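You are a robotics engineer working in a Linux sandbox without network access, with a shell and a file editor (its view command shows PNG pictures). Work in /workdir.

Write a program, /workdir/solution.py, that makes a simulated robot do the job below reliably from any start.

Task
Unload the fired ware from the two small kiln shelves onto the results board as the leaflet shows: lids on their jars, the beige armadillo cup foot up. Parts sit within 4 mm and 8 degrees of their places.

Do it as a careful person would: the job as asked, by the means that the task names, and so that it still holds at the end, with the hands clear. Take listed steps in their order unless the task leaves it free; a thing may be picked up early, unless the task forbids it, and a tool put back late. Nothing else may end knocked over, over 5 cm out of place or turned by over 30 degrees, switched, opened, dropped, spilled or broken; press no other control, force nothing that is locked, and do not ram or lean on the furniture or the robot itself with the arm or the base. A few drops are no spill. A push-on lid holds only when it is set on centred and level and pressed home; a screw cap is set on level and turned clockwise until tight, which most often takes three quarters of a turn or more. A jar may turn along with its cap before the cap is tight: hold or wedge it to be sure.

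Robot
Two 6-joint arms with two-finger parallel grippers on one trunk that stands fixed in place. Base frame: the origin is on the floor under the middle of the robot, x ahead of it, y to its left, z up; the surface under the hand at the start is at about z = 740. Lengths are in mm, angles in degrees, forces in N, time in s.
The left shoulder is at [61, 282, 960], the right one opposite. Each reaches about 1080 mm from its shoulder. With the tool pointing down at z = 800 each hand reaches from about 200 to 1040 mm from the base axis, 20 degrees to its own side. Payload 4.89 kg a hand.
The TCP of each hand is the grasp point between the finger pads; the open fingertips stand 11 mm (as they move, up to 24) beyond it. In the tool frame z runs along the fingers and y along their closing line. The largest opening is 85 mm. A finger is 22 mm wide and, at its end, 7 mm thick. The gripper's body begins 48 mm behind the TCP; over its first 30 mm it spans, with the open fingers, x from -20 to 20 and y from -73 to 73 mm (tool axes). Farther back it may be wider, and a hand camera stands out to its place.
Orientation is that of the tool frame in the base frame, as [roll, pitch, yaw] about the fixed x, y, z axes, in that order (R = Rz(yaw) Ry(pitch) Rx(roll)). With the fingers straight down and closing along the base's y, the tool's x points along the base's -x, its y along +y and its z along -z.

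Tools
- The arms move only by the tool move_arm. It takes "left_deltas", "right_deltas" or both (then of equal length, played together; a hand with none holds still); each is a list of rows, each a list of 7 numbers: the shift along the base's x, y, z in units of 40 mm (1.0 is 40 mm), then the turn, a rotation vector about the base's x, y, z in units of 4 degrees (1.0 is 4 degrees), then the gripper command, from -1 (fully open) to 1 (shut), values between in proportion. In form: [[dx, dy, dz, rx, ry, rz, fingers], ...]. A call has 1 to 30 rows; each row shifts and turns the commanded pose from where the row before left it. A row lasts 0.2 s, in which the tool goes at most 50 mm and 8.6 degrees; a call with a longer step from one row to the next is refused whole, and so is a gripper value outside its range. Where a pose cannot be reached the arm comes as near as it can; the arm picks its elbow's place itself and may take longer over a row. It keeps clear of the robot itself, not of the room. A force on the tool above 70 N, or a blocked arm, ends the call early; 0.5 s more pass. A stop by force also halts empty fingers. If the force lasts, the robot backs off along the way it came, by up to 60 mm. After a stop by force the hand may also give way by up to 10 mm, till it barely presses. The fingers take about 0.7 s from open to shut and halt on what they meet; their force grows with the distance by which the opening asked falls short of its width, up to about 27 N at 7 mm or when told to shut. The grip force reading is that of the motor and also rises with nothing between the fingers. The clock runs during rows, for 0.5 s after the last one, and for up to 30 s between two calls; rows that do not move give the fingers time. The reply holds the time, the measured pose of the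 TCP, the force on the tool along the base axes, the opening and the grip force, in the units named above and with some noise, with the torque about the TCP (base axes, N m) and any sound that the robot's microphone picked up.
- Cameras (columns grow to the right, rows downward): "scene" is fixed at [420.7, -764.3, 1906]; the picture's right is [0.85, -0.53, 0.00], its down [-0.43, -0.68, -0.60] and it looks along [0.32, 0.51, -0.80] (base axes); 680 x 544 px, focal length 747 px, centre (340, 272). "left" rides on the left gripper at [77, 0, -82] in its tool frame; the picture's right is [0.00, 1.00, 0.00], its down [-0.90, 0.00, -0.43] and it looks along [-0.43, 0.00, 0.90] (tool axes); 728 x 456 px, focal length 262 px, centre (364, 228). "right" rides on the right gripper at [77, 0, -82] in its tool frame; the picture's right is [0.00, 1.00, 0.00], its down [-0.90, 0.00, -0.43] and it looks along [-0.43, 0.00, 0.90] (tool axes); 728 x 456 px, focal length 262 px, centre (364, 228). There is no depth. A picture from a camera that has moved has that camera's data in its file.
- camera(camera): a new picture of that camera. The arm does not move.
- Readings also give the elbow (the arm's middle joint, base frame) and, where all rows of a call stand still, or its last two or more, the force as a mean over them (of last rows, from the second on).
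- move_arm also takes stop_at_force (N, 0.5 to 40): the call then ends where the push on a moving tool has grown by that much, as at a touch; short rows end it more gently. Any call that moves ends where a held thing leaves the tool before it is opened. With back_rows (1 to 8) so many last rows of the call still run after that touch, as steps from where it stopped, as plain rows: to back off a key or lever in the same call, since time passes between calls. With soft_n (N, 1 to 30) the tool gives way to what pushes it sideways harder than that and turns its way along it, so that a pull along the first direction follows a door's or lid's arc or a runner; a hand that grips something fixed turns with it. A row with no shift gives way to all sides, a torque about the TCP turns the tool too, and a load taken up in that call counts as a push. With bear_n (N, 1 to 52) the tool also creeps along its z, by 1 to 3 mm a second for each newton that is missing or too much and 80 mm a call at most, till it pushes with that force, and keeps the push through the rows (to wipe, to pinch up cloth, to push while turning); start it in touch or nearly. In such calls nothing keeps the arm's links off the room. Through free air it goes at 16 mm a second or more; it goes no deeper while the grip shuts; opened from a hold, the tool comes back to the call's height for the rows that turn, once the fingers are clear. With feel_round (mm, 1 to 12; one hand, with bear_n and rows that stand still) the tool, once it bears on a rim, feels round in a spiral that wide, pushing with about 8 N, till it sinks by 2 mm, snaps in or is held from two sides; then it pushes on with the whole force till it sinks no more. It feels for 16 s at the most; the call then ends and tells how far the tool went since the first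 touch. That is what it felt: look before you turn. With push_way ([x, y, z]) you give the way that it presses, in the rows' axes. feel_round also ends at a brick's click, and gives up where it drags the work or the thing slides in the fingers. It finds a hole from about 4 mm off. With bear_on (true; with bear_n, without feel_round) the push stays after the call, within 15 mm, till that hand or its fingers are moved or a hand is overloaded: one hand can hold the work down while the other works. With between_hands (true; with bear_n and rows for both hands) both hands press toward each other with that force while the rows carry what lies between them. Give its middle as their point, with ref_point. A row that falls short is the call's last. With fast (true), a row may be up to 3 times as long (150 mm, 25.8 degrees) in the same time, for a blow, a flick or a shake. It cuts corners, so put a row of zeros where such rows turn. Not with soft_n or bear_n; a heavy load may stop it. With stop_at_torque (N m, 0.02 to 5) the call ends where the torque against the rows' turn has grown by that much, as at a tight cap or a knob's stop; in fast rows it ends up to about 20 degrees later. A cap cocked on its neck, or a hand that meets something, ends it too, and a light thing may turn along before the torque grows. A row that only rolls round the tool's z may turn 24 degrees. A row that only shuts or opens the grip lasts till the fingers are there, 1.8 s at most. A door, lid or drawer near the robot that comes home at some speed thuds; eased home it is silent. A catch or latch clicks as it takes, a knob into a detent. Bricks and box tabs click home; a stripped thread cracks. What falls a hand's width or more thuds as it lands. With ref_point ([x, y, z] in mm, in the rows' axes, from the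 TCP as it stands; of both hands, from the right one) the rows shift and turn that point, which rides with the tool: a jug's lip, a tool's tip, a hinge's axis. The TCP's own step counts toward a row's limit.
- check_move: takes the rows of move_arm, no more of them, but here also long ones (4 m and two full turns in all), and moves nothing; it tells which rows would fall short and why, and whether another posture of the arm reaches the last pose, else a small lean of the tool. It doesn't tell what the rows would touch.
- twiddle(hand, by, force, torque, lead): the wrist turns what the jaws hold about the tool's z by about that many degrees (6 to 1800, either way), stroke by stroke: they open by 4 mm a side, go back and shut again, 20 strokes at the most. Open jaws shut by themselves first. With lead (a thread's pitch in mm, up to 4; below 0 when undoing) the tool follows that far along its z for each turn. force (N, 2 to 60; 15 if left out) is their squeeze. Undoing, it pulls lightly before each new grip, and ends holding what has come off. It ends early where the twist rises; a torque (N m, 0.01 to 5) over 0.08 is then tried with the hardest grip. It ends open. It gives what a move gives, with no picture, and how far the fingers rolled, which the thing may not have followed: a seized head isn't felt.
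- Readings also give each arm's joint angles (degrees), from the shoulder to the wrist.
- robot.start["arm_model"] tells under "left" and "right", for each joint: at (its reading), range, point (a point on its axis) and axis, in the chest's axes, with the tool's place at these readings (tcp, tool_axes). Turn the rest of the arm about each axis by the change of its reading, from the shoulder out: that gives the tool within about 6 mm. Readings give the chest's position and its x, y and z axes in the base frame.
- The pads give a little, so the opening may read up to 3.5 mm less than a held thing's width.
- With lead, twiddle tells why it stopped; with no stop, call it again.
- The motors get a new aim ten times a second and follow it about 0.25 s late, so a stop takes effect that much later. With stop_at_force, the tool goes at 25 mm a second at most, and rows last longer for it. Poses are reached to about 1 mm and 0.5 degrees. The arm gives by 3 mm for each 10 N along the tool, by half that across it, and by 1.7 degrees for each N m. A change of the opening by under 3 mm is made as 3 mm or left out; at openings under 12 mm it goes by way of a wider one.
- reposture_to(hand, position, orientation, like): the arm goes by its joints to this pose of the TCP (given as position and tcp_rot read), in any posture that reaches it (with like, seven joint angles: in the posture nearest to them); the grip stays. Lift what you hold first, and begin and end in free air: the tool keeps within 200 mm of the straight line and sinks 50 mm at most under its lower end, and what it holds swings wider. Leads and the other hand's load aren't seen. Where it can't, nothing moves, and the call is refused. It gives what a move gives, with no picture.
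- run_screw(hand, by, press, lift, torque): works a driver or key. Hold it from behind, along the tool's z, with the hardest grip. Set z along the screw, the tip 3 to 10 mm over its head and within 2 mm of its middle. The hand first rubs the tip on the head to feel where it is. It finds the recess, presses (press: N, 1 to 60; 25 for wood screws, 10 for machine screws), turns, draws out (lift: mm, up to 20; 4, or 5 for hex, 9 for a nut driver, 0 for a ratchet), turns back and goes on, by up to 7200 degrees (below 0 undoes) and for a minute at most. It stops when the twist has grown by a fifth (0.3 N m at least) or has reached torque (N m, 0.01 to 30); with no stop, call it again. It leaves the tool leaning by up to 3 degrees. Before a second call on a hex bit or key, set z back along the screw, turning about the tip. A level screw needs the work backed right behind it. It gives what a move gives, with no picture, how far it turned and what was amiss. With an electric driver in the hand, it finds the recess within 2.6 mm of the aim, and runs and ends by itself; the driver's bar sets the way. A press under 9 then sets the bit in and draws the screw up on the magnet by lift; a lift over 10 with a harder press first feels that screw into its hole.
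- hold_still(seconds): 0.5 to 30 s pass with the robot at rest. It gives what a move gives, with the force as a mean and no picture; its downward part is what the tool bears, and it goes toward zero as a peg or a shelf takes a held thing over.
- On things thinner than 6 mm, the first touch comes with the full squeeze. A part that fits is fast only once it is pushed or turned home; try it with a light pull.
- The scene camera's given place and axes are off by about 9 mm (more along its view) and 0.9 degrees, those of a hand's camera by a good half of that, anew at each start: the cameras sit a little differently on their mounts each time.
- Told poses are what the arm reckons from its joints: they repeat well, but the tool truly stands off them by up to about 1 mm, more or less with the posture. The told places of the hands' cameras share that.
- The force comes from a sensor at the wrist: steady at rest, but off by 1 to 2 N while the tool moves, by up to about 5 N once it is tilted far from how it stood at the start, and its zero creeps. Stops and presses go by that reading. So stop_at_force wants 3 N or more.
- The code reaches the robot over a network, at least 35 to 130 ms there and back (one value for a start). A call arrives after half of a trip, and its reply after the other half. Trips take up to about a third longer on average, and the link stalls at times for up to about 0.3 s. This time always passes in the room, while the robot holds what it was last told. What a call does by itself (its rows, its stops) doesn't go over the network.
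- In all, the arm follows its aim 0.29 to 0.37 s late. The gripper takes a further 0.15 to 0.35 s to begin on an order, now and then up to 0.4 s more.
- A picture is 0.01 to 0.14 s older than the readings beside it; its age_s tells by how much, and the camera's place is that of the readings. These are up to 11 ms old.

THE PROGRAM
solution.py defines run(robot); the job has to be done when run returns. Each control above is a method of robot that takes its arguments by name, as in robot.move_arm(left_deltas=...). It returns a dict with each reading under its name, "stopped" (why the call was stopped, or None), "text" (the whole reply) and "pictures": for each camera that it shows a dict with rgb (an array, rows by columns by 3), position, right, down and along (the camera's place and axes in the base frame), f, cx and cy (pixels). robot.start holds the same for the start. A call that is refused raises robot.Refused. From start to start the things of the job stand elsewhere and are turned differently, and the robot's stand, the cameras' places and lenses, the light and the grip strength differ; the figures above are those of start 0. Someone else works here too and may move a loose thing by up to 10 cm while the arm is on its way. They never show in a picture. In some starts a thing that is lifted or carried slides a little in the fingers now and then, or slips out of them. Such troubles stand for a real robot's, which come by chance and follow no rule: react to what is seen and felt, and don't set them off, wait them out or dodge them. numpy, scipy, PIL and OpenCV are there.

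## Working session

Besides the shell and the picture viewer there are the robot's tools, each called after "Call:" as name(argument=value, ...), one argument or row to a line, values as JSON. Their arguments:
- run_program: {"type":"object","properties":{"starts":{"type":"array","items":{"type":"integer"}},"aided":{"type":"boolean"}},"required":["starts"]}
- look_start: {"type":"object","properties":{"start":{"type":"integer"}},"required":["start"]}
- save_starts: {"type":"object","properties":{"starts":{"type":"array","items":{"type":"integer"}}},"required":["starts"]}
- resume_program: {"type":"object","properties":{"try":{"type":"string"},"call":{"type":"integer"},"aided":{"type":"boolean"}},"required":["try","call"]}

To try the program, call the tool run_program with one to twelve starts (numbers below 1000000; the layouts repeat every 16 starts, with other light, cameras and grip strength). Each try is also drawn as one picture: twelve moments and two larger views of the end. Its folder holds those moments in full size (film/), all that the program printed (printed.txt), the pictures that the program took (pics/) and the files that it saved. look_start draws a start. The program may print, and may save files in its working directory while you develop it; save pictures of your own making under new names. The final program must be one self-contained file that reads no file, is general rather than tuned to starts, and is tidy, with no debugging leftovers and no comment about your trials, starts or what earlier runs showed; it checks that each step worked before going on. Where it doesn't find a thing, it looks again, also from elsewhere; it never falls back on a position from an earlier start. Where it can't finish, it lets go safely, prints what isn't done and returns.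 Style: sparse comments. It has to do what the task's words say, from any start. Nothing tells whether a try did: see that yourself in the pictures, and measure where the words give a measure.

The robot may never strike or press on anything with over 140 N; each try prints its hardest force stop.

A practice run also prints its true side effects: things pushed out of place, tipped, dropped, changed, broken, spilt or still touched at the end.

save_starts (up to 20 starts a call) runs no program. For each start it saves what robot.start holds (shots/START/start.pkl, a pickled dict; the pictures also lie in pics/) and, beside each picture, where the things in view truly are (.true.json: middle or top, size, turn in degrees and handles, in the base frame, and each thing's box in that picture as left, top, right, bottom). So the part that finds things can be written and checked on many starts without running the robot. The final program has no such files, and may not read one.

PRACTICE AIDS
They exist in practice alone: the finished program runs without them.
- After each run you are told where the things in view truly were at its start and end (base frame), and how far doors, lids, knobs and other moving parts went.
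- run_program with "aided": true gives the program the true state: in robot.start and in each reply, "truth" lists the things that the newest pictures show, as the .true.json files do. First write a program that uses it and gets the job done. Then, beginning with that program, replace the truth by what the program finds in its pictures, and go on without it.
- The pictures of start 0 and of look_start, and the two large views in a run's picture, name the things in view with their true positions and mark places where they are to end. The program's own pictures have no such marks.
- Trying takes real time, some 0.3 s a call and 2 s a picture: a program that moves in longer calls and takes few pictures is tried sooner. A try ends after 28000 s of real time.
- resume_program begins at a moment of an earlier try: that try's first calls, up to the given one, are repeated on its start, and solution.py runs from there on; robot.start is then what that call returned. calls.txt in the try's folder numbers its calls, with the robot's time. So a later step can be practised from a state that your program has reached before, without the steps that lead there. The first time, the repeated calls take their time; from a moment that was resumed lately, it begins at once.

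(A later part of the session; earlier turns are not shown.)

```bash
cd /workdir && cat src/35_find.py src/40_arm.py src/50_scene.py
```

```text
def scan(shape, pose, sights, offsets=np.zeros((1, 3)), blur=0.0):
    """How well the edges in (view, mask) pairs agree with the shape, at the pose shifted by each offset."""
    agreed, shown, total = 0, 0, 1
    for view, mask in sights:
        points, tangents = edges_at(shape, pose, view)
        every = 1 + len(points) * (len(offsets) > 1) // 110
        points, tangents = points[::every], tangents[::every]
        pixels = view.project(points + offsets[:, None])
        free = view.open_at(pixels, mask)
        agreed += (view.agreement(pixels, view.trace(points, tangents)[1], blur) * free).sum(1)
        shown += free.sum(1)
        total += len(points)
    return agreed / np.maximum(shown, 0.4 * total)


def share_shown(shape, pose, view, mask):
    return view.open_at(view.project(edges_at(shape, pose, view)[0]), mask).mean()


def fit_freely(shape, pose, sights):
    """The best pose near this one, at any height and tilt."""
    offsets = grid(*[np.arange(-9, 10, 3)] * 3)
    for size in (20, 10):
        options = [moved(pose, np.r_[0, 0, 0, size * axis], apply(pose, shape.middle))
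                   for axis in np.vstack([np.zeros(3), np.eye(3), -np.eye(3)])]
        scores = np.array([scan(shape, option, sights, offsets, 1.5) for option in options])
        option, offset = np.unravel_index(scores.argmax(), scores.shape)
        pose = fit(shape, shifted(options[option], offsets[offset]), sights, [4, 4, 4, 8, 8, 8], (5, 3, 2, 2))
    return pose


def fit_anyhow(shape, middle, sights):
    """The poses round this middle, turned in any way, that the pictures show best."""
    for attitudes, step, blur in ((shape.attitudes()[::3], 4, 3.0), (shape.attitudes(), 2, 2.0)):
        offsets, starts = step * grid(*[np.arange(-4, 5)] * 3), []
        offsets = offsets[norm(offsets) < 5 * step]
        for axes in attitudes:
            pose = middle - axes @ shape.middle, axes
            scores = scan(shape, pose, sights, offsets, blur)
            starts.append((scores.max(), shifted(pose, offsets[scores.argmax()])))
        poses = [fit(shape, pose, sights, [4, 4, 4, 10, 10, 10], (6, 4, 3, 2, 2))
                 for _, pose in sorted(starts, key=lambda start: -start[0])[:16]]
        poses.sort(key=lambda pose: -scan(shape, pose, sights)[0])
        middle = apply(poses[0], shape.middle)
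    return poses[:8]


def find_plate(plate, sights, centre, span, yaws):
    """The best level pose of a plate within the span round a centre, and its score."""
    offsets = grid(*[np.arange(-span, span + 1, 6)] * 2, [0])
    scores = np.array([scan(plate, (centre, yawed(yaw)), sights, offsets, 2.5) for yaw in yaws])
    found = []
    for k in np.argsort(-scores.max(1))[:4]:
        pose = centre + offsets[scores[k].argmax()], yawed(yaws[k])
        pose = fit(plate, pose, sights, [10, 10, 4, 1e-3, 1e-3, 4], (6, 4, 3, 2, 1.5))
        found.append((scan(plate, pose, sights)[0], pose))
    return max(found, key=lambda pair: pair[0])


def calibrate(board, views):
    """Fits the board's pose and the cameras' mounts together to views of the board, listed by hand."""
    spread = np.array([20, 20, 0.03, 0.01, 0.01, 5] + [4, 4, 6, 0.5, 0.5, 0.5] * len(views))
    board = np.r_[board[0][:2], BOARD_TOP], board[1]
    drift, mounts = np.zeros(len(spread)), dict.fromkeys(views, CAMERA)
    for reach in (14, 10, 7, 5, 3, 2, 1.5, 1.5):
        rows, misses = [], []
        for k, hand in enumerate(views):
            for view in views[hand]:
                points, miss, slopes = misses_at(BOARD, board, view, view.free, reach)
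                row = np.zeros((len(miss), len(spread)))
                row[:, :6] = motion_slopes(points, slopes, board[0])
                row[:, 6 * k + 6:6 * k + 12] = -motion_slopes(points, slopes, view.eye) @ np.kron(np.eye(2), view.axes)
                rows.append(row)
                misses.append(miss)
        step = robust_step(np.vstack(rows), np.concatenate(misses), reach / 3, spread, drift)
        drift += step
        board = moved(board, step[:6], board[0])
        for hand, change in zip(views, step[6:].reshape(-1, 6)):
            mounts[hand] = compose(mounts[hand], (change[:3], turn(change[3:])))
            for view in views[hand]:
                view.mount_at(mounts[hand])
    return board, mounts


class Likeness:
    """The edges of a held part as the hand's camera saw them when it was taken."""

    def __init__(self, shape, pose, view, height):
        self.middle = UP * height
        self.play, self.slack = (5, 8) if shape is LID else (1, min(32, shape.height))
        points, tangents = self.settled(view, *edges_at(shape, pose, view))
        if shape is not LID and len(points):
            skin = apply(pose, shape.cloud[shape.in_sight(shape.cloud, apply(inverse(pose), view.eye))])
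            skin = skin[cKDTree(view.project(points)).query(view.project(skin))[0] > 5]
            grain = view.sample(view.grains[0.0], view.project(skin))
            angle = np.arctan2(grain[:, 1], grain[:, 0]) / 2
            marks, ways = self.settled(view, skin, np.c_[-np.sin(angle), np.cos(angle), 0 * angle] @ view.axes.T)
            some = np.linspace(0, len(marks) - 1, min(len(marks), len(points))).astype(int)
            points, tangents = np.vstack([points, marks[some]]), np.vstack([tangents, ways[some]])
        self.points, self.tangents = apply(inverse(pose), points), tangents @ pose[1]

    @staticmethod
    def settled(view, points, tangents):
        """Those points that lie near a clear edge, moved onto it."""
        good, misses, slopes = view.snap(points, tangents, 3, view.free)
        points = points + slopes * (misses / norm(slopes) ** 2)[:, None]
        good &= view.agreement(*view.trace(points, tangents), 0.0) > 0.6
        return points[good], tangents[good]

    def edges(self, eye):
        return self.points, self.tangents

    def follow(self, pose, view):
        """The part's pose after it may have slid or swung between the pads, and how well the view shows it."""
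        sights, axes, pivot = [(view, view.free)], view.tool[1], apply(pose, self.middle)
        offsets = grid(np.arange(-18, 19, 1.5), [0], np.arange(-12, 31, 1.5)) @ axes.T
        offsets = offsets[norm(offsets) <= self.slack]
        starts = []
        for angle in range(-24, 25, 3):
            swung = moved(pose, np.r_[0, 0, 0, axes[:, 1] * angle], pivot)
            scores = scan(self, swung, sights, offsets, 1.5) - 0.003 * norm(offsets) - 0.01 * abs(angle) / self.play
            starts.append((scores.max(), shifted(swung, offsets[scores.argmax()])))
        starts = [pose] + [start for _, start in sorted(starts, key=lambda start: -start[0])[:3]]
        spread = [self.slack / 8, 0.3, self.slack / 8, self.play, self.play, 0.5]
        poses = [pose] + [fit(self, start, sights, spread, (5, 4, 3, 2, 1.5), axes) for start in starts]
        scores = np.array([scan(self, option, sights)[0] for option in poses])
        doubts = [0.02 * angle_between(option[1][:, 2], pose[1][:, 2]) / self.play
                  + 0.004 * norm(apply(option, self.middle) - pivot) + 0.02 * (option is not pose) for option in poses]
        best = (scores - doubts).argmax()
        return poses[best], scores[best]


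STILL = [0.0] * 6


def posture(hand, tool):
    """For tool poses: the arm's stretch, the wrist's roll and bend, and the middles of the wrist's housings."""
    position, axes = tool
    base = np.array([60, 420 * SIDE[hand], 960])
    wrist = position - 242 * axes[..., 2]
    out = wrist - base
    heading = np.arctan2(out[..., 1], out[..., 0]) + SIDE[hand] * np.arcsin(133.3 / np.maximum(norm(out[..., :2]), 134))
    across = np.stack([-np.sin(heading), np.cos(heading), 0 * heading], -1)
    link = np.cross(axes[..., 2], across)
    bend = norm(link)
    link /= bend[..., None] + 1e-9
    knuckle = wrist - 100 * link
    forearm = knuckle + SIDE[hand] * 133.3 * across
    roll = np.degrees(np.arctan2(-(axes[..., 1] * link).sum(-1), -(axes[..., 0] * link).sum(-1)))
    return norm(forearm - base), roll, bend, np.stack([wrist, knuckle, forearm], -2)


def between(hand, start, end, shares):
    """Poses on the straight way between two, rolling the way round that keeps the wrist inside its range."""
    lean = swing(start[1][:, 2], end[1][:, 2])
    twist = yaw_of((turn(lean) @ start[1]).T @ end[1])

    def along(part):
        axes = turn(np.outer(part, lean)) @ start[1] @ turn(np.outer(part, UP * twist))
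        return start[0] + np.outer(part, end[0] - start[0]), axes

    rolls = posture(hand, along(np.linspace(0, 1, 24)))[1]
    twist += 360 * round((np.unwrap(rolls, period=360)[-1] - rolls[-1]) / 360)
    return along(shares), np.hypot(norm(lean), twist)


def viewpoint(point, axes, distance):
    """The tool pose with these axes from which the camera has the point clear above the fingers."""
    return point - axes @ (CAMERA[0] + distance * SIGHT), axes


class Arm:
    """One arm with its gripper and camera. Both arms share the newest readings."""

    def __init__(self, robot, hand, readings):
        self.robot, self.hand, self.readings = robot, hand, readings
        self.side = SIDE[hand]
        self.mount, self.white = CAMERA, np.full(3, 200.0)
        self.aim, self.opening = self.tool, 85.0
        self.rest = np.array([620.0, 400 * self.side, 1020]), attitude(25 * self.side, 20)

    def read(self, name):
        return np.array(self.readings[f"{self.hand}_{name}"], float)

    @property
    def tool(self):
        return self.read("position"), Rotation.from_euler("xyz", self.read("tcp_rot"), degrees=True).as_matrix()

    @property
    def width(self):
        return float(self.read("gripper_width"))

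    def look(self):
        picture = self.robot.camera(camera=self.hand)["pictures"][self.hand]
        return View(picture, self.tool, self.mount, self.width, self.white)

    def play(self, rows, **options):
        """Plays rows of shifts and turns; tells why they were stopped, if they were."""
        fingers = float(np.clip(1 - self.opening / 42.5, -1, 1))
        for k in range(0, len(rows), 30):
            deltas = [[float(value) for value in row] + [fingers] for row in rows[k:k + 30]]
            try:
                self.readings.update(self.robot.move_arm(**{self.hand + "_deltas": deltas}, **options))
            except self.robot.Refused as refusal:
                raise Trouble(f"a move was refused ({refusal})") from None
            for row in np.array(deltas):
                self.aim = self.aim[0] + 40 * row[:3], turn(4 * row[3:6]) @ self.aim[1]
            miss = np.r_[self.tool[0] - self.aim[0], turn_of(self.tool[1] @ self.aim[1].T)]
            self.aim = moved(self.aim, miss * (1 if self.readings["stopped"] or norm(miss) > 2 else 0.3), self.aim[0])
            if "left the tool" in (self.readings["stopped"] or ""):
                raise Slip("it has slipped")
            if self.readings["stopped"]:
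                return self.readings["stopped"]
        return None

    def rows_through(self, poses, step):
        rows = []
        for start, end in zip((self.aim, *poses), poses):
            angle = between(self.hand, start, end, [1.0])[1]
            count = int(np.ceil(max(norm(end[0] - start[0]) / step, angle / 8.2, 1e-3)))
            if norm(end[0] - start[0]) + angle < 1:
                shares = np.array([0, 1.0])
            else:
                shares = np.r_[0, np.arange(count) + 0.5, count] / count
            positions, axes = between(self.hand, start, end, shares)[0]
            turns = turn_of(axes[1:] @ axes[:-1].transpose(0, 2, 1))
            rows += np.c_[np.diff(positions, axis=0) / 40, turns / 4].tolist() + [STILL]
        return rows

    def go(self, *poses, step=45):
        stopped = self.play(self.rows_through(poses, step))
        position, axes = self.tool
        if stopped or norm(position - poses[-1][0]) > 4 or norm(turn_of(axes @ poses[-1][1].T)) > 3:
            raise Trouble(f"the {self.hand} hand did not arrive ({stopped or 'it fell short'})")

    def feel(self, *poses, force):
        """Goes slowly through the poses; tells whether it met something on the way."""
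        return bool(self.play(self.rows_through(poses, 5)[:-1], stop_at_force=force))

    def rise(self, height, step=20):
        self.go(shifted(self.aim, UP * height), step=step)

    def set_fingers(self, opening):
        self.opening = opening
        self.play([STILL] * 3)


FOUND = 0.45
CONE_TINT = np.array([0.04, 0.15, -0.2])
CONE_POINTS = np.vstack([np.linspace(PACK.extras[k], PACK.extras[k + 1], 5) for k in (0, 1, 3, 4, 5, 7, 8)])
CONE_LAYER = grid(np.arange(-30, 31, 1.5), np.arange(-7.5, 8, 1.5), [24])


def level(pose):
    return abs(pose[1][2, 2]) > 0.9995


def freedom(shape, pose):
    """How far a resting part may be from a pose that is known roughly."""
    if not level(pose):
        return [4, 4, 1.5, 4, 4, 6]
    return [4, 4, 0.05, 0.05, 0.05, 6 if shape is PACK else 0.05]


def paleness(points, sights):
    """The share of the points at which the pictures have the colour of the cones."""
    tints = np.vstack([view.tints(points, mask) for view, mask in sights])
    return np.exp(-0.5 * norm((tints - CONE_TINT) / [0.05, 0.07, 0.3]) ** 2).sum() / max(len(tints), 1)


def cones_first(pose, sights):
    """Of the pack's two ways round, the one in which its cones show where they should."""
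    ways = [pose, (pose[0], pose[1] @ yawed(180))]
    note("paleness", [(round(yaw_of(way[1])), round(float(paleness(apply(way, CONE_POINTS), sights)), 2)) for way in ways])
    return max(ways, key=lambda way: paleness(apply(way, CONE_POINTS), sights))


class Part:
    """A piece of ware. It rests somewhere, is held by an arm, or is lost and has no pose."""

    def __init__(self, name, shape, tint, place):
        self.name, self.shape, self.tint, self.place = name, shape, np.array(tint), place
        self.rests = self.arm = self.grip = self.likeness = self.last_pose = self.waits_for = None
        self.missing, self.tries = False, 0

    @property
    def pose(self):
        return self.rests if self.arm is None else compose(self.arm.tool, self.grip)

    @property
    def middle(self):
        return apply(self.pose, self.shape.middle)

    def rest_at(self, pose):
        self.rests, self.arm, self.grip, self.missing = pose, None, None, False

    def lose(self):
        self.last_pose = self.pose
        self.rest_at(None)

    def hold_in(self, arm, height):
        """The pads have closed on the part at this height and have centred it between them."""
        grip = compose(inverse(arm.tool), self.pose)
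        self.arm, self.grip, self.rests = arm, shifted(grip, -apply(grip, UP * height) * [0, 1, 0]), None

    def strangeness(self, pose, sights, shade):
        """How unlike this part's colour the pictures are at the pose, in standard deviations."""
        tints = np.vstack([view.tints(apply(pose, self.shape.glazed(apply(inverse(pose), view.eye))), mask)
                           for view, mask in sights])
        if len(tints) < 5:
            return 3.0
        miss, depth = np.median(tints, 0) - self.tint, norm(self.tint[:2])
        hue = self.tint[:2] / depth
        spread = np.array([0.05 + 0.2 * depth, 0.035, max(shade, 0.5 * (self.shape is JAR))])
        return norm(np.array([miss[:2] @ hue, miss[0] * hue[1] - miss[1] * hue[0], miss[2]]) / spread)

    def match(self, pose, sights, shade=0.25):
        """How well the pictures show this part at the pose, by its edges and its colour."""
        penalty = np.interp(self.strangeness(pose, sights, shade), [0, 1.5, 7], [0, 0.03, 0.45])
        if self.shape is PACK:  # without the cones, its empty slot looks much like it
            penalty += np.interp(paleness(apply(pose, CONE_LAYER), sights), [0.004, 0.015], [0.3, 0])
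        return scan(self.shape, pose, sights)[0] - penalty


class Relief:
    """The heights of everything on the table, grown by several margins."""

    CORNER, CELL, SIZE = np.array([300.0, -900.0]), 2.0, (500, 900)
    MARGINS = (2, 4, 6, 10, 14)

    def __init__(self, plates, clouds):
        ground = np.full(self.SIZE, TABLE_TOP, np.float32)
        for half, pose, top in plates:
            corners = apply(pose, np.array([(-1, -1, 0), (1, -1, 0), (1, 1, 0), (-1, 1, 0)]) * np.r_[half, 0])
            cv2.fillConvexPoly(ground, np.column_stack(self.cells(corners)[::-1]).astype(np.int32), top)
        ware = np.zeros(self.SIZE, np.float32)
        for cloud in clouds:
            np.maximum.at(ware, self.cells(cloud), cloud[:, 2])
        self.layers = []
        for margin in self.MARGINS:
            disc = cv2.getStructuringElement(cv2.MORPH_ELLIPSE, (margin + 1,) * 2)
            self.layers.append(np.maximum(cv2.dilate(ground, disc) + 2, cv2.dilate(ware, disc) + margin))

    @classmethod
    def cells(cls, points):
        index = np.clip((points[..., :2] - cls.CORNER) / cls.CELL + 0.5, 0, np.array(cls.SIZE) - 1).astype(int)
        return index[..., 0], index[..., 1]

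    def lifts(self, clouds):
        """For each margin, how far each cloud of points has to rise to keep it."""
        cells = np.ravel_multi_index(self.cells(clouds), self.SIZE)
        return np.array([(layer.take(cells) - clouds[..., 2]).max(-1) for layer in self.layers])


class Scene:
    """What is known about the board, the shelves and the ware."""

    def __init__(self):
        self.board, self.leaflet, self.shelves = None, None, {}
        self.parts = {entry[0]: Part(*entry) for entry in WARE}

    def resting(self):
        return [part for part in self.parts.values() if part.rests is not None]

    def held(self):
        return [part for part in self.parts.values() if part.arm is not None]

    def lost(self):
        return [part for part in self.parts.values() if part.pose is None]

    def plates(self):
        return [(BOARD.half, self.board, BOARD_TOP)] + [(SHELF.half + 3, pose, SHELF_TOP)
                                                        for pose in self.shelves.values()]

    def relief(self, *without):
        peg = np.array([yawed(a) @ [r, 0, PEG_HEIGHT] for a in range(0, 360, 20) for r in (0, 3.5, PEG_RADIUS)])
        clouds = [apply(self.leaflet, LEAFLET_CLOUD)] + [apply(self.board, peg + [u, v, 0]) for u, v in PEGS]
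        clouds += [apply(part.pose, part.shape.cloud) for part in self.resting() if part not in without]
        return Relief(self.plates(), clouds)

    def ground(self, points):
        heights = np.full(len(points), TABLE_TOP)
        for half, pose, top in self.plates():
            heights[(abs(apply(inverse(pose), points)[:, :2]) < half).all(1)] = top
        return heights

    def goal(self, part):
        if part.shape is LID:
            return self.parts[part.place].pose[0] + UP * LID_SEAT, self.board[1]
        return compose(self.board, (np.array(part.place, float), turn([180 * (part.name in FOOT_UP), 0, 0])))

    def in_place(self, part):
        if part.rests is None or (part.shape is LID and not self.in_place(self.parts[part.place])):
            return False
        goal = self.goal(part)
        turned = max(angle_between(part.pose[1][:, k], goal[1][:, k]) for k in ((0, 2) if part.shape is PACK else (2,)))
        return norm(part.middle - apply(goal, part.shape.middle)) < 3.5 and turned < 6

    def strays_on(self, part):
        """The other parts that lie on this one's place."""
        outline = cKDTree(apply(self.goal(part), part.shape.cloud)[:, :2])
        return [other for other in self.resting() if other is not part and not self.in_place(other)
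                and outline.query(apply(other.pose, other.shape.hull)[:, :2])[0].min() < 4]

    def covered(self, part):
        return any(lid.place == part.name and self.in_place(lid) for lid in self.resting())

    def sight(self, view, point=None):
        """The view with the mask of its pixels in which no part stands in front of this point."""
        mask = view.free.copy()
        depth = np.inf if point is None else norm(point - view.eye) - 1
        for part in self.resting() + self.held():
            if norm(part.middle - view.eye) < depth and (part.middle - view.eye) @ view.axes[:, 2] > 45:
                view.cover(mask, apply(part.pose, part.shape.hull), 3)
        return view, mask

    def move_board(self, pose):
        """Takes a new pose of the board; what stands on it goes along."""
        pose = np.r_[pose[0][:2], BOARD_TOP], yawed(yaw_of(pose[1]))
        for part in self.resting():
            on_board = compose(inverse(self.board), part.pose)
            if (abs(on_board[0][:2]) < BOARD.half).all():
                part.rests = compose(pose, on_board)
        self.board = pose

    def follow_board(self, view):
        """Refines the board's pose; tells whether the view agrees with it."""
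        sight = self.sight(view)
        shown = share_shown(BOARD, self.board, *sight)
        if shown < 0.2:
            return True
        pose = fit(BOARD, self.board, [sight], [1.5, 1.5, 0.01, 0.001, 0.001, 0.3], (4, 2.5, 1.5))
        score = scan(BOARD, pose, [sight])[0] * max(1, 0.4 / shown)
        note("board %.2f shown %.2f" % (score, shown), pose[0] - self.board[0])
        if score > 0.4:
            self.move_board(pose)
        return score > 0.4

    def refit(self, part, view, span, spread=None):
        """The pose of a resting part within the span round the one known, and how well the view shows it there."""
        sights = [self.sight(view, part.middle)]
        offsets = grid(*[np.arange(-span, span + 1, 2)] * 2, [0])
        scores = scan(part.shape, part.pose, sights, offsets, 1.0) - 0.004 * norm(offsets)
        pose = fit(part.shape, shifted(part.pose, offsets[scores.argmax()]), sights,
                   spread or freedom(part.shape, part.pose), (6, 4, 3, 3))
        return pose, part.match(pose, sights, shade=0.8)

    def check_others(self, view, but=None):
        """Counts as lost those parts that the view should show clearly and does not."""
        for part in self.resting():
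            near = norm(part.middle - view.eye) < 380 and view.eye[2] - part.middle[2] > 80
            if near and part is not but and not self.covered(part):
                shown = share_shown(part.shape, part.pose, *self.sight(view, part.middle))
                if shown > 0.6:
                    score = self.refit(part, view, 4)[1]
                    note("weak", part.name, "%.2f shown %.2f" % (score, shown)) if score < 0.4 else None
                    if score < 0.22:
                        part.lose()

    def peaks(self, shape, rests, spots, sights, blur):
        """The ten poses of a shape, at the spots on the ground, that the pictures show best."""
        blocks = np.unique(spots[:, :2] // (30 + 30 * blur), axis=0, return_inverse=True)[1].ravel()
        peaks, best = [], []
        for block in range(blocks.max() + 1):
            here = spots[blocks == block]
            centre = here.mean(0)
            for rest in rests:
                scores = scan(shape, shifted(rest, centre), sights, here - centre, blur)
                peaks.append((scores.max(), shifted(rest, here[scores.argmax()])))
        for _, pose in sorted(peaks, key=lambda peak: -peak[0]):
            if len(best) < 10 and all(norm(pose[0] - other[0]) + norm(turn_of(pose[1] @ other[1].T)) / 2 > 12
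                                      for other in best):
                best.append(pose)
        return best

    def standing(self, shape, spots, sights):
        """Poses in which the pictures may show a shape standing at one of the spots."""
        rests = [(np.zeros(3), yawed(a)) for a in range(0, 180 if shape is PACK else 1, 10)]
        return [fit(shape, pose, sights, freedom(shape, pose)) for pose in self.peaks(shape, rests, spots, sights, 1.0)]

    def credit(self, part, pose, sights):
        """How well the pictures show a part at a pose, less a penalty for lying deeper than anything can."""
        skin = apply(pose, part.shape.hull)
        sunk = (self.ground(skin) - skin[:, 2]).max() - RECESS_DEPTH - 2
        return part.match(pose, sights, 0.5) - 0.02 * max(0, sunk)

    def take_best(self, found, sights, least):
        """Gives lost parts their best poses from a list of (score, part, pose)."""
        for score, part, pose in sorted(found, key=lambda entry: -entry[0]):
            middle = apply(pose, part.shape.middle)
            free = part.pose is None and all(norm(middle - other.middle) > 22 for other in self.resting())
            note("   hunt", part.name, "%.2f" % score, middle, pose[1][:, 2]) if score > 0.4 and free else None
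            if score > least and free:
                if part.shape is RING and pose[1][:, 2] @ [-0.3, 0, 1] < 0:
                    pose = compose(pose, (UP * RING.height, turn([180, 0, 0])))
                part.rest_at(cones_first(pose, sights) if part.shape is PACK else pose)

    def hunt(self, spots, views, least):
        """Looks for lost parts that stand at the spots."""
        spots, sights = np.c_[spots[:, :2], self.ground(spots)], [self.sight(view) for view in views]
        poses = {shape: self.standing(shape, spots, sights) for shape in dict.fromkeys(part.shape for part in self.lost())}
        self.take_best([(part.match(pose, sights), part, pose) for part in self.lost() for pose in poses[part.shape]],
                       sights, least)

    def expected(self, part):
        """Poses at which a lost part is likely to be."""
        poses = [] if part.last_pose is None or part.last_pose[0][2] > SHELF_TOP + 50 else [part.last_pose]
        if part.shape is not LID or self.parts[part.place].rests is not None:
            poses.append(self.goal(part))
        return poses

    def leads(self, part, spots, views):
        """Middles at which the pictures may show a lost part, on the ground or on another part; the likeliest first."""
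        shape, spots, sights = part.shape, np.c_[spots[:, :2], self.ground(spots)], [self.sight(view) for view in views]
        starts = self.standing(shape, spots, sights)[:4] + self.peaks(shape, shape.fallen(), spots[::4], sights, 2.0)
        starts = [(pose, sights, 0) for pose in starts]
        raised = [(other.pose[0] + UP * (other.shape.height - 3), np.eye(3)) for other in self.resting()
                  if shape in (LID, RING) and other.shape in (JAR, CUP) and not self.covered(other)]
        for pose, bonus in [(pose, 0.1) for pose in self.expected(part)] + [(pose, 0) for pose in raised]:
            if norm(spots[:, :2] - pose[0][:2]).min() < 10:
                starts.append((pose, [self.sight(view, apply(pose, shape.middle)) for view in views], bonus))
        leads = []
        for pose, sights, bonus in starts:
            pose = fit_freely(shape, pose, sights)
            middle = apply(pose, shape.middle)
            leads.append((self.credit(part, pose, sights) + bonus - 0.0005 * norm((middle - spots.mean(0))[:2]), middle))
        leads.sort(key=lambda lead: -lead[0])
        note("leads", [("%.2f" % score, middle.round().tolist()) for score, middle in leads[:5]])
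        return [middle for score, middle in leads if score > 0.25]

    def identify(self, part, middle, views):
        """Tells from close views whether this or a like part lies near the middle, and how."""
        shape, sights = part.shape, [self.sight(view, middle) for view in views]
        free = fit_anyhow(shape, middle, sights)
        likely = [pose for pose in self.expected(part) if norm(apply(pose, shape.middle) - middle) < 20]
        for position, axes in free:
            if abs(axes[2, 2]) > 0.97:
                height = self.ground(position[None])[0] + shape.height * (axes[2, 2] < 0)
                likely.append((np.r_[position[:2], height], turn(swing(axes[:, 2], UP * axes[2, 2])) @ axes))
        options = [(pose, 0) for pose in free] + [(fit(shape, pose, sights, freedom(shape, pose)), 0.05) for pose in likely]
        self.take_best([(self.credit(other, pose, sights) + bonus, other, pose) for pose, bonus in options
                        for other in self.lost() if other.shape is shape], sights, 0.5)
```

```bash
cd /workdir && cat src/60_plan.py; cat dev/rec.py dev/test_drop.py dev/story.sh dev/lib.py dev/replay.py
```

```text
PLAY = 13.0
BALL = np.array([90 * turn([0, tilt, 0])[:, 2] @ yawed(a) for tilt in (110, 135, 160) for a in range(0, 360, 30)])

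# Tool poses in a part's frame that differ only by a turn about the part's axis.
Grasps = namedtuple("Grasps", "lean grip poses cost")


@lru_cache(None)
def grasps_of(shape):
    result = []
    for k, grip in enumerate(shape.grips):
        headings = (90 * k, 90 * k + 180) if shape is PACK else range(0, 360, 6)
        spins = np.zeros((len(headings), 3)), np.array([yawed(heading) for heading in headings])
        for lean in range(-175, 181, 5):
            sin, cos = np.sin(np.radians(lean)), np.cos(np.radians(lean))
            room = grip.height - grip.low if cos > 0 else grip.high - grip.height
            depth, aside = grip.depth, 0.0
            if abs(cos) > 0.5 and room < 20:
                aside = min(5, 14 * abs(sin))
                depth = min(depth, (room - (11 - aside) * abs(sin)) / abs(cos))
            if depth > 1.5:
                axes = attitude(0, lean)
                position = UP * grip.height + axes @ [aside * np.sign(sin * cos), 0, depth - tip_length(grip.width)]
                result.append(Grasps(lean, grip, compose(spins, (position, axes)), grip.cost + 0.7 * max(0, 4.5 - depth)))
    return result


def slant(grasps):
    return min(abs(grasps.lean), 180 - abs(grasps.lean))


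def body_of(hand, tools, cloud):
    housings = posture(hand, tools)[3]
    return np.hstack([apply(tools, cloud), (housings[:, :, None] + BALL).reshape(len(housings), -1, 3)])


def rate(hand, tools, opening, relief, most_lean=70):
    """The cost of tool poses that are reached from above; infinite for those out of reach or in the way of things."""
    stretch, roll, bend, _ = posture(hand, tools)
    stretch = np.maximum(stretch, posture(hand, shifted(tools, UP * np.maximum(930 - tools[0][:, 2:], 20)))[0])
    lean = np.degrees(np.arccos(np.clip(-tools[1][:, 2, 2], -1, 1))) * np.where(tools[1][:, 2, 0] < -0.01, -1, 1)
    cost = (np.maximum(stretch - 775, 0) / 15 + abs(roll + 140 * SIDE[hand]) / 150 + np.maximum(abs(roll) - 155, 0) / 15
            + abs(lean - 15) / 15 + np.clip(-lean / 10, 0, 2) + 3 * np.maximum(0.7 - bend, 0))
    usable = (stretch < 808) & (abs(roll) < 168) & (bend > 0.45) & (abs(lean) <= most_lean)
    cost[~usable] = np.inf
    if usable.any():
        kept = (relief.lifts(body_of(hand, one_of(tools, usable), gripper_cloud(round(opening)))) <= 0).sum(0)
        cost[usable] += np.array([np.inf, 7, 3, 1.2, 0.4, 0])[kept]
    return cost


# A place to set a part down, with both hands' costs of each grasp there and the cost of going on from it.
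Station = namedtuple("Station", "pose bench costs later")
Transfer = namedtuple("Transfer", "cost hand grasp grip")


def costs_at(shape, pose, relief):
    """For a part at this pose, each hand's cost of each grasp."""
    return {hand: [rate(hand, compose(pose, grasps.poses), grasps.grip.width + PLAY, relief)
                   for grasps in grasps_of(shape)] for hand in SIDE}


def best_transfer(shape, start, stations):
    """The cheapest grasp, by its costs at the start, that also serves at one of the stations."""
    best = Transfer(np.inf, None, None, None)
    for hand in SIDE:
        for station in stations:
            for grasps, first, last in zip(grasps_of(shape), start[hand], station.costs[hand]):
                costs = first + (last if shape is PACK else last.min()) + grasps.cost + station.later
                if costs.min() < best.cost:
                    best = Transfer(costs.min(), hand, one_of(grasps.poses, costs.argmin()), grasps.grip)
    return best


def best_landing(part, target, relief):
    """The cheapest tool pose that has the held part at the target, and its cost."""
    spins = [0] if part.shape is PACK else range(0, 360, 3)
    poses = np.tile(target[0], (len(spins), 1)), np.array([target[1] @ yawed(spin) for spin in spins])
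    tools = compose(poses, inverse(part.grip))
    costs = rate(part.arm.hand, tools, part.arm.width + PLAY, relief, 74)
    return one_of(tools, costs.argmin()), costs.min()


Meeting = namedtuple("Meeting", "cost giver grasp grip")


def best_meeting(hand, shape, grip, width, onward, centre, relief):
    """Where the hand that has this grip holds a part out, and how the other takes it from the far end.

    onward has the other hand's cost of going on from each set of grasps.
    """
    giver = cKDTree(apply(inverse(grip), np.vstack([gripper_cloud(round(width + more)) for more in (0, PLAY)])))
    options = []
    for grasps, later in zip(grasps_of(shape), onward):
        if np.isfinite(later) and 20 <= slant(grasps) <= 35:
            clouds = apply(grasps.poses, gripper_cloud(round(grasps.grip.width + PLAY))[::2])
            clear = giver.query(clouds, distance_upper_bound=12)[0].min(1) > 11
            options.append((grasps, later + grasps.cost + np.where(clear, 0, np.inf)))
    count = len(options[0][1]) if options else 0
    spins = np.zeros((count, 3)), np.array([yawed(360 * k / count) for k in range(count)])
    best = Meeting(np.inf, None, None, None)
    for height, heading, rise in grid([60, 80, 100, 130, 160], [60, 75, 90, 105, 120], [-15, 0, 15]):
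        if height / 12 > best.cost or not options:
            break
        toward = -np.sign(grip[1][2, 2]) * SIDE[hand]
        axes = yawed(heading * toward) @ turn([0, 90 + rise, 0])
        pose = centre + UP * height - axes @ shape.middle, axes
        tools = compose(compose(pose, spins), inverse(grip))
        giving = rate(hand, tools, width + PLAY, relief, 85) + height / 12
        for grasps, later in options:
            taking = rate(OTHER[hand], compose(pose, grasps.poses), grasps.grip.width + PLAY, relief, 85)
            costs = giving[:, None] + later + taking[np.add.outer(range(count), range(count)) % count]
            spin, way = np.unravel_index(costs.argmin(), costs.shape)
            if costs[spin, way] < best.cost:
                best = Meeting(costs[spin, way], one_of(tools, spin), one_of(grasps.poses, way), grasps.grip)
    return best


_run = run


def run(robot):
    import pickle, traceback, time
    log = []

    def slim(r):
        r = dict(r)
        if r.get('pictures'):
            r['pictures'] = {c: {**p, 'rgb': cv2.imencode('.png', p['rgb'])[1]} for c, p in r['pictures'].items()}
        return r

    class Rec:
        start, Refused = robot.start, robot.Refused

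        def __getattr__(self, name):
            def call(**kw):
                if len(log) > 900 or time.time() - t0 > 3000:
                    raise RuntimeError('dev cap')
                r = getattr(robot, name)(**kw)
                log.append((name, kw, slim(r)))
                if name == 'camera':
                    note('  [%d pic %s]' % (len(log), kw['camera']))
                else:
                    extra = [l for l in r.get('text', '').splitlines() if not __import__('re').match(
                        r'(left_|right_|t:|chest|(left|right) joints allow|hardest press)', l) and 'force on the tool changed' not in l]
                    if extra:
                        note('  [%d TEXT %s]' % (len(log), extra))
                        print('  [%d %s]' % (len(log), str(extra)[:160])) if extra != ['heard: thud'] else None
                return r
            return call
    np.set_printoptions(suppress=True)
    t0 = time.time()
    try:
        _run(Rec())
    except Exception:
        traceback.print_exc(file=__import__('sys').stdout)
    print('calls', len(log), 'real', round(time.time() - t0))
    pickle.dump((slim(robot.start), log), open('log.pkl', 'wb'))
    open('notes.txt', 'w').write('\n'.join(NOTES) + '\n')


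_play, _init = Arm.play, Job.__init__
DROP = {}


def _job_init(self, robot):
    _init(self, robot)
    rng = np.random.default_rng(int(abs(robot.start["left_position"][0] * 10)) + SEED)
    names = [w[0] for w in WARE]
    DROP.update(job=self, rng=rng, todo=set(rng.choice(names, COUNT, replace=False, p=WEIGHT / WEIGHT.sum())))


def _drop_play(self, rows, **options):
    held = [p for p in DROP["job"].scene.held() if p.arm is self and p.name in DROP["todo"]]
    if held and len(rows) > 8 and not options:
        rng = DROP["rng"]
        DROP["todo"].discard(held[0].name)
        k = int(rng.integers(1, len(rows) - 2))
        _play(self, rows[:k])
        self.opening = self.width + 8
        _play(self, rows[k:k + 3])
        note("DROPPED", held[0].name, held[0].middle)
        print("DROPPED", held[0].name, held[0].middle.round())
        self.set_fingers(0)
        raise Slip("it has slipped")
    return _play(self, rows, **options)


Arm.play, Job.__init__ = _drop_play, _job_init
SEED, COUNT = 2, 4
WEIGHT = np.array([1, 1, 1, 1, 2, 1, 2, 2, 1, 1, 1, 2, .5, .5, .5, 2, 4])
#!/bin/bash
# short account of the troubled parts of a run
grep -vE "^  \[[0-9]+ pic|^board |^grip 0\.[5-9].*\[0\. 0\. 0\.\]|^width False|^jar 0|^shelf|paleness|^landing .* goal|^down True gap -?0|^way .* [0-4]\.[0-9] 1$|^pick .* 0\.[5-9].*\[ ?-?[01]\.[0-9 ]+ +-?[01]\.[0-9 ]+ +-?0\. ?\]$|^placed .* 0\.[5-9]" /workdir/runs/$1/notes.txt | sed -n '/=====/,$p' | cut -c1-125 | sed -E 's/([0-9]\.[0-9])[0-9]{6,}/\1/g'
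import glob,pickle,sys,time,json
for f in sorted(glob.glob('/workdir/src/*.py')): exec(compile(open(f).read(),f,'exec'))
np.set_printoptions(suppress=True,precision=2,linewidth=200)
Q=pickle.load(open('/workdir/tmp/ba_tcp.pkl','rb'))
MOUNT0={h:compose(CAMERA,(Q[h][:3],turn(Q[h][3:]))) for h in SIDE}
def toolof(p,h=None):
    h=h or p['cam']; return np.array(p['read'][h+'_position']),Rotation.from_euler('xyz',p['read'][h+'_tcp_rot'],degrees=True).as_matrix()
def mkview(p,mount=None): return View(p,toolof(p),mount or MOUNT0[p['cam']],p['read'][p['cam']+'_gripper_width'])
def crop(v,centre,half,sc,marks=(),mask=None,gamma=.7):
    c=np.round(v.project(np.array(centre,float))).astype(int)
    A=np.float32([[sc,0,(half-c[0])*sc],[0,sc,(half-c[1])*sc]])
    im=cv2.warpAffine((255*(v.rgb/255)**gamma).astype('u1'),A,(int(2*half*sc),int(2*half*sc)),flags=cv2.INTER_CUBIC)
    if mask is not None:
        m=cv2.warpAffine(mask,A,im.shape[:2],flags=cv2.INTER_NEAREST); im[m==0,2]=np.minimum(255,im[m==0,2].astype(int)+60)
    for pts,col in marks:
        for u in v.project(pts): cv2.circle(im,tuple(np.round((u+half-c)*sc*16).astype(int).clip(-1e6,1e6).astype(int).tolist()),18,col,-1,cv2.LINE_AA,4)
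    return im
def sheet(ims,n,name='m'):
    ims=list(ims); 
    while len(ims)%n: ims.append(ims[0]*0)
    cv2.imwrite(f'/workdir/tmp/{name}.png',np.vstack([np.hstack(ims[i:i+n]) for i in range(0,len(ims),n)])[...,::-1])
NAMES={'spice jar':['blue jar','black jar','amber jar'],'spice jar lid':['blue lid','black lid','amber lid'],'posy vase':['white vase','teal vase'],'armadillo cup':['green cup','rust cup','red cup','beige cup'],'draw ring':['cream ring','yellow ring','orange ring']}
KIND={'jar':JAR,'lid':LID,'vase':VASE,'cup':CUP,'ring':RING,'pack':PACK}
LAYOUT={'left':{'blue jar':(66,110),'white vase':(-66,110),'dark ring':(0,71),'black lid':(66,24),'rust cup':(-66,24),'yellow ring':(0,-29),'red cup':(66,-72),'amber lid':(-66,-72)},
'right':{'black jar':(-66,116),'amber jar':(66,116),'teal vase':(0,71),'beige cup':(-66,22),'blue lid':(66,20),'orange ring':(0,-28),'green cup':(-66,-70),'cream ring':(66,-70),'cone pack':(0,-125)}}
def loadlog(d):
    st,log=pickle.load(open(f'/workdir/runs/{d}/log.pkl','rb'))
    return st,log
def unslim(r):
    r=dict(r)
    if r.get('pictures'): r['pictures']={c:{**p,'rgb':cv2.imdecode(p['rgb'],1)} for c,p in r['pictures'].items()}
    return r
def pic(log,n):
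    return list(unslim(log[n-1][2])['pictures'].values())[0]['rgb']

def note(*a): print(*[np.round(x,1) if isinstance(x,np.ndarray) else x for x in a])
exec(open('/workdir/dev/lib.py').read())
class End(Exception): pass
class Replay:
    class Refused(Exception): pass
    def __init__(s,d,upto=None):
        st,s.log=loadlog(d); s.start=unslim(st); s.n=0; s.upto=upto or len(s.log)
    def __getattr__(s,name):
        def call(**kw):
            if s.n>=s.upto: raise End
            nm,k,r=s.log[s.n]; s.n+=1
            assert nm==name,(s.n,nm,name)
            if name=='camera': note('  [%d pic]'%s.n)
            return unslim(r)
        return call
def replay(d,upto=None,quiet=True):
    global note
    keep=note
    if quiet: note=lambda *a:None
    R=Replay(d,upto); job=Job(R)
    try: job.do()
    except End: pass
    finally: note=keep
    return job,R
def calib(d):
    "mounts and whites of a logged run, cached"
    import os
    f=f'/workdir/runs/{d}/calib.pkl'
    if not os.path.exists(f):
        job,R=replay(d,25); pickle.dump(({h:(a.mount,a.white) for h,a in job.arms.items()},job.scene.board),open(f,'wb'))
    return pickle.load(open(f,'rb'))
def viewat(d,log,n):
    h=log[n-1][1]['camera']; r=[x[2] for x in log[:n] if x[0]!='camera'][-1]; m,w=calib(d)[0][h]
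    tool=np.array(r[h+'_position']),Rotation.from_euler('xyz',r[h+'_tcp_rot'],degrees=True).as_matrix()
    return View(unslim(log[n-1][2])['pictures'][h],tool,m,r[h+'_gripper_width'],w)
def overlay(v,shape,poses,half=110,sc=3,mask=None):
    cols=[(255,0,0),(0,255,0),(0,255,255)]
    return crop(v,apply(poses[0],shape.middle),half,sc,[(edges_at(shape,p,v)[0],c) for p,c in zip(poses,cols)],mask)
```

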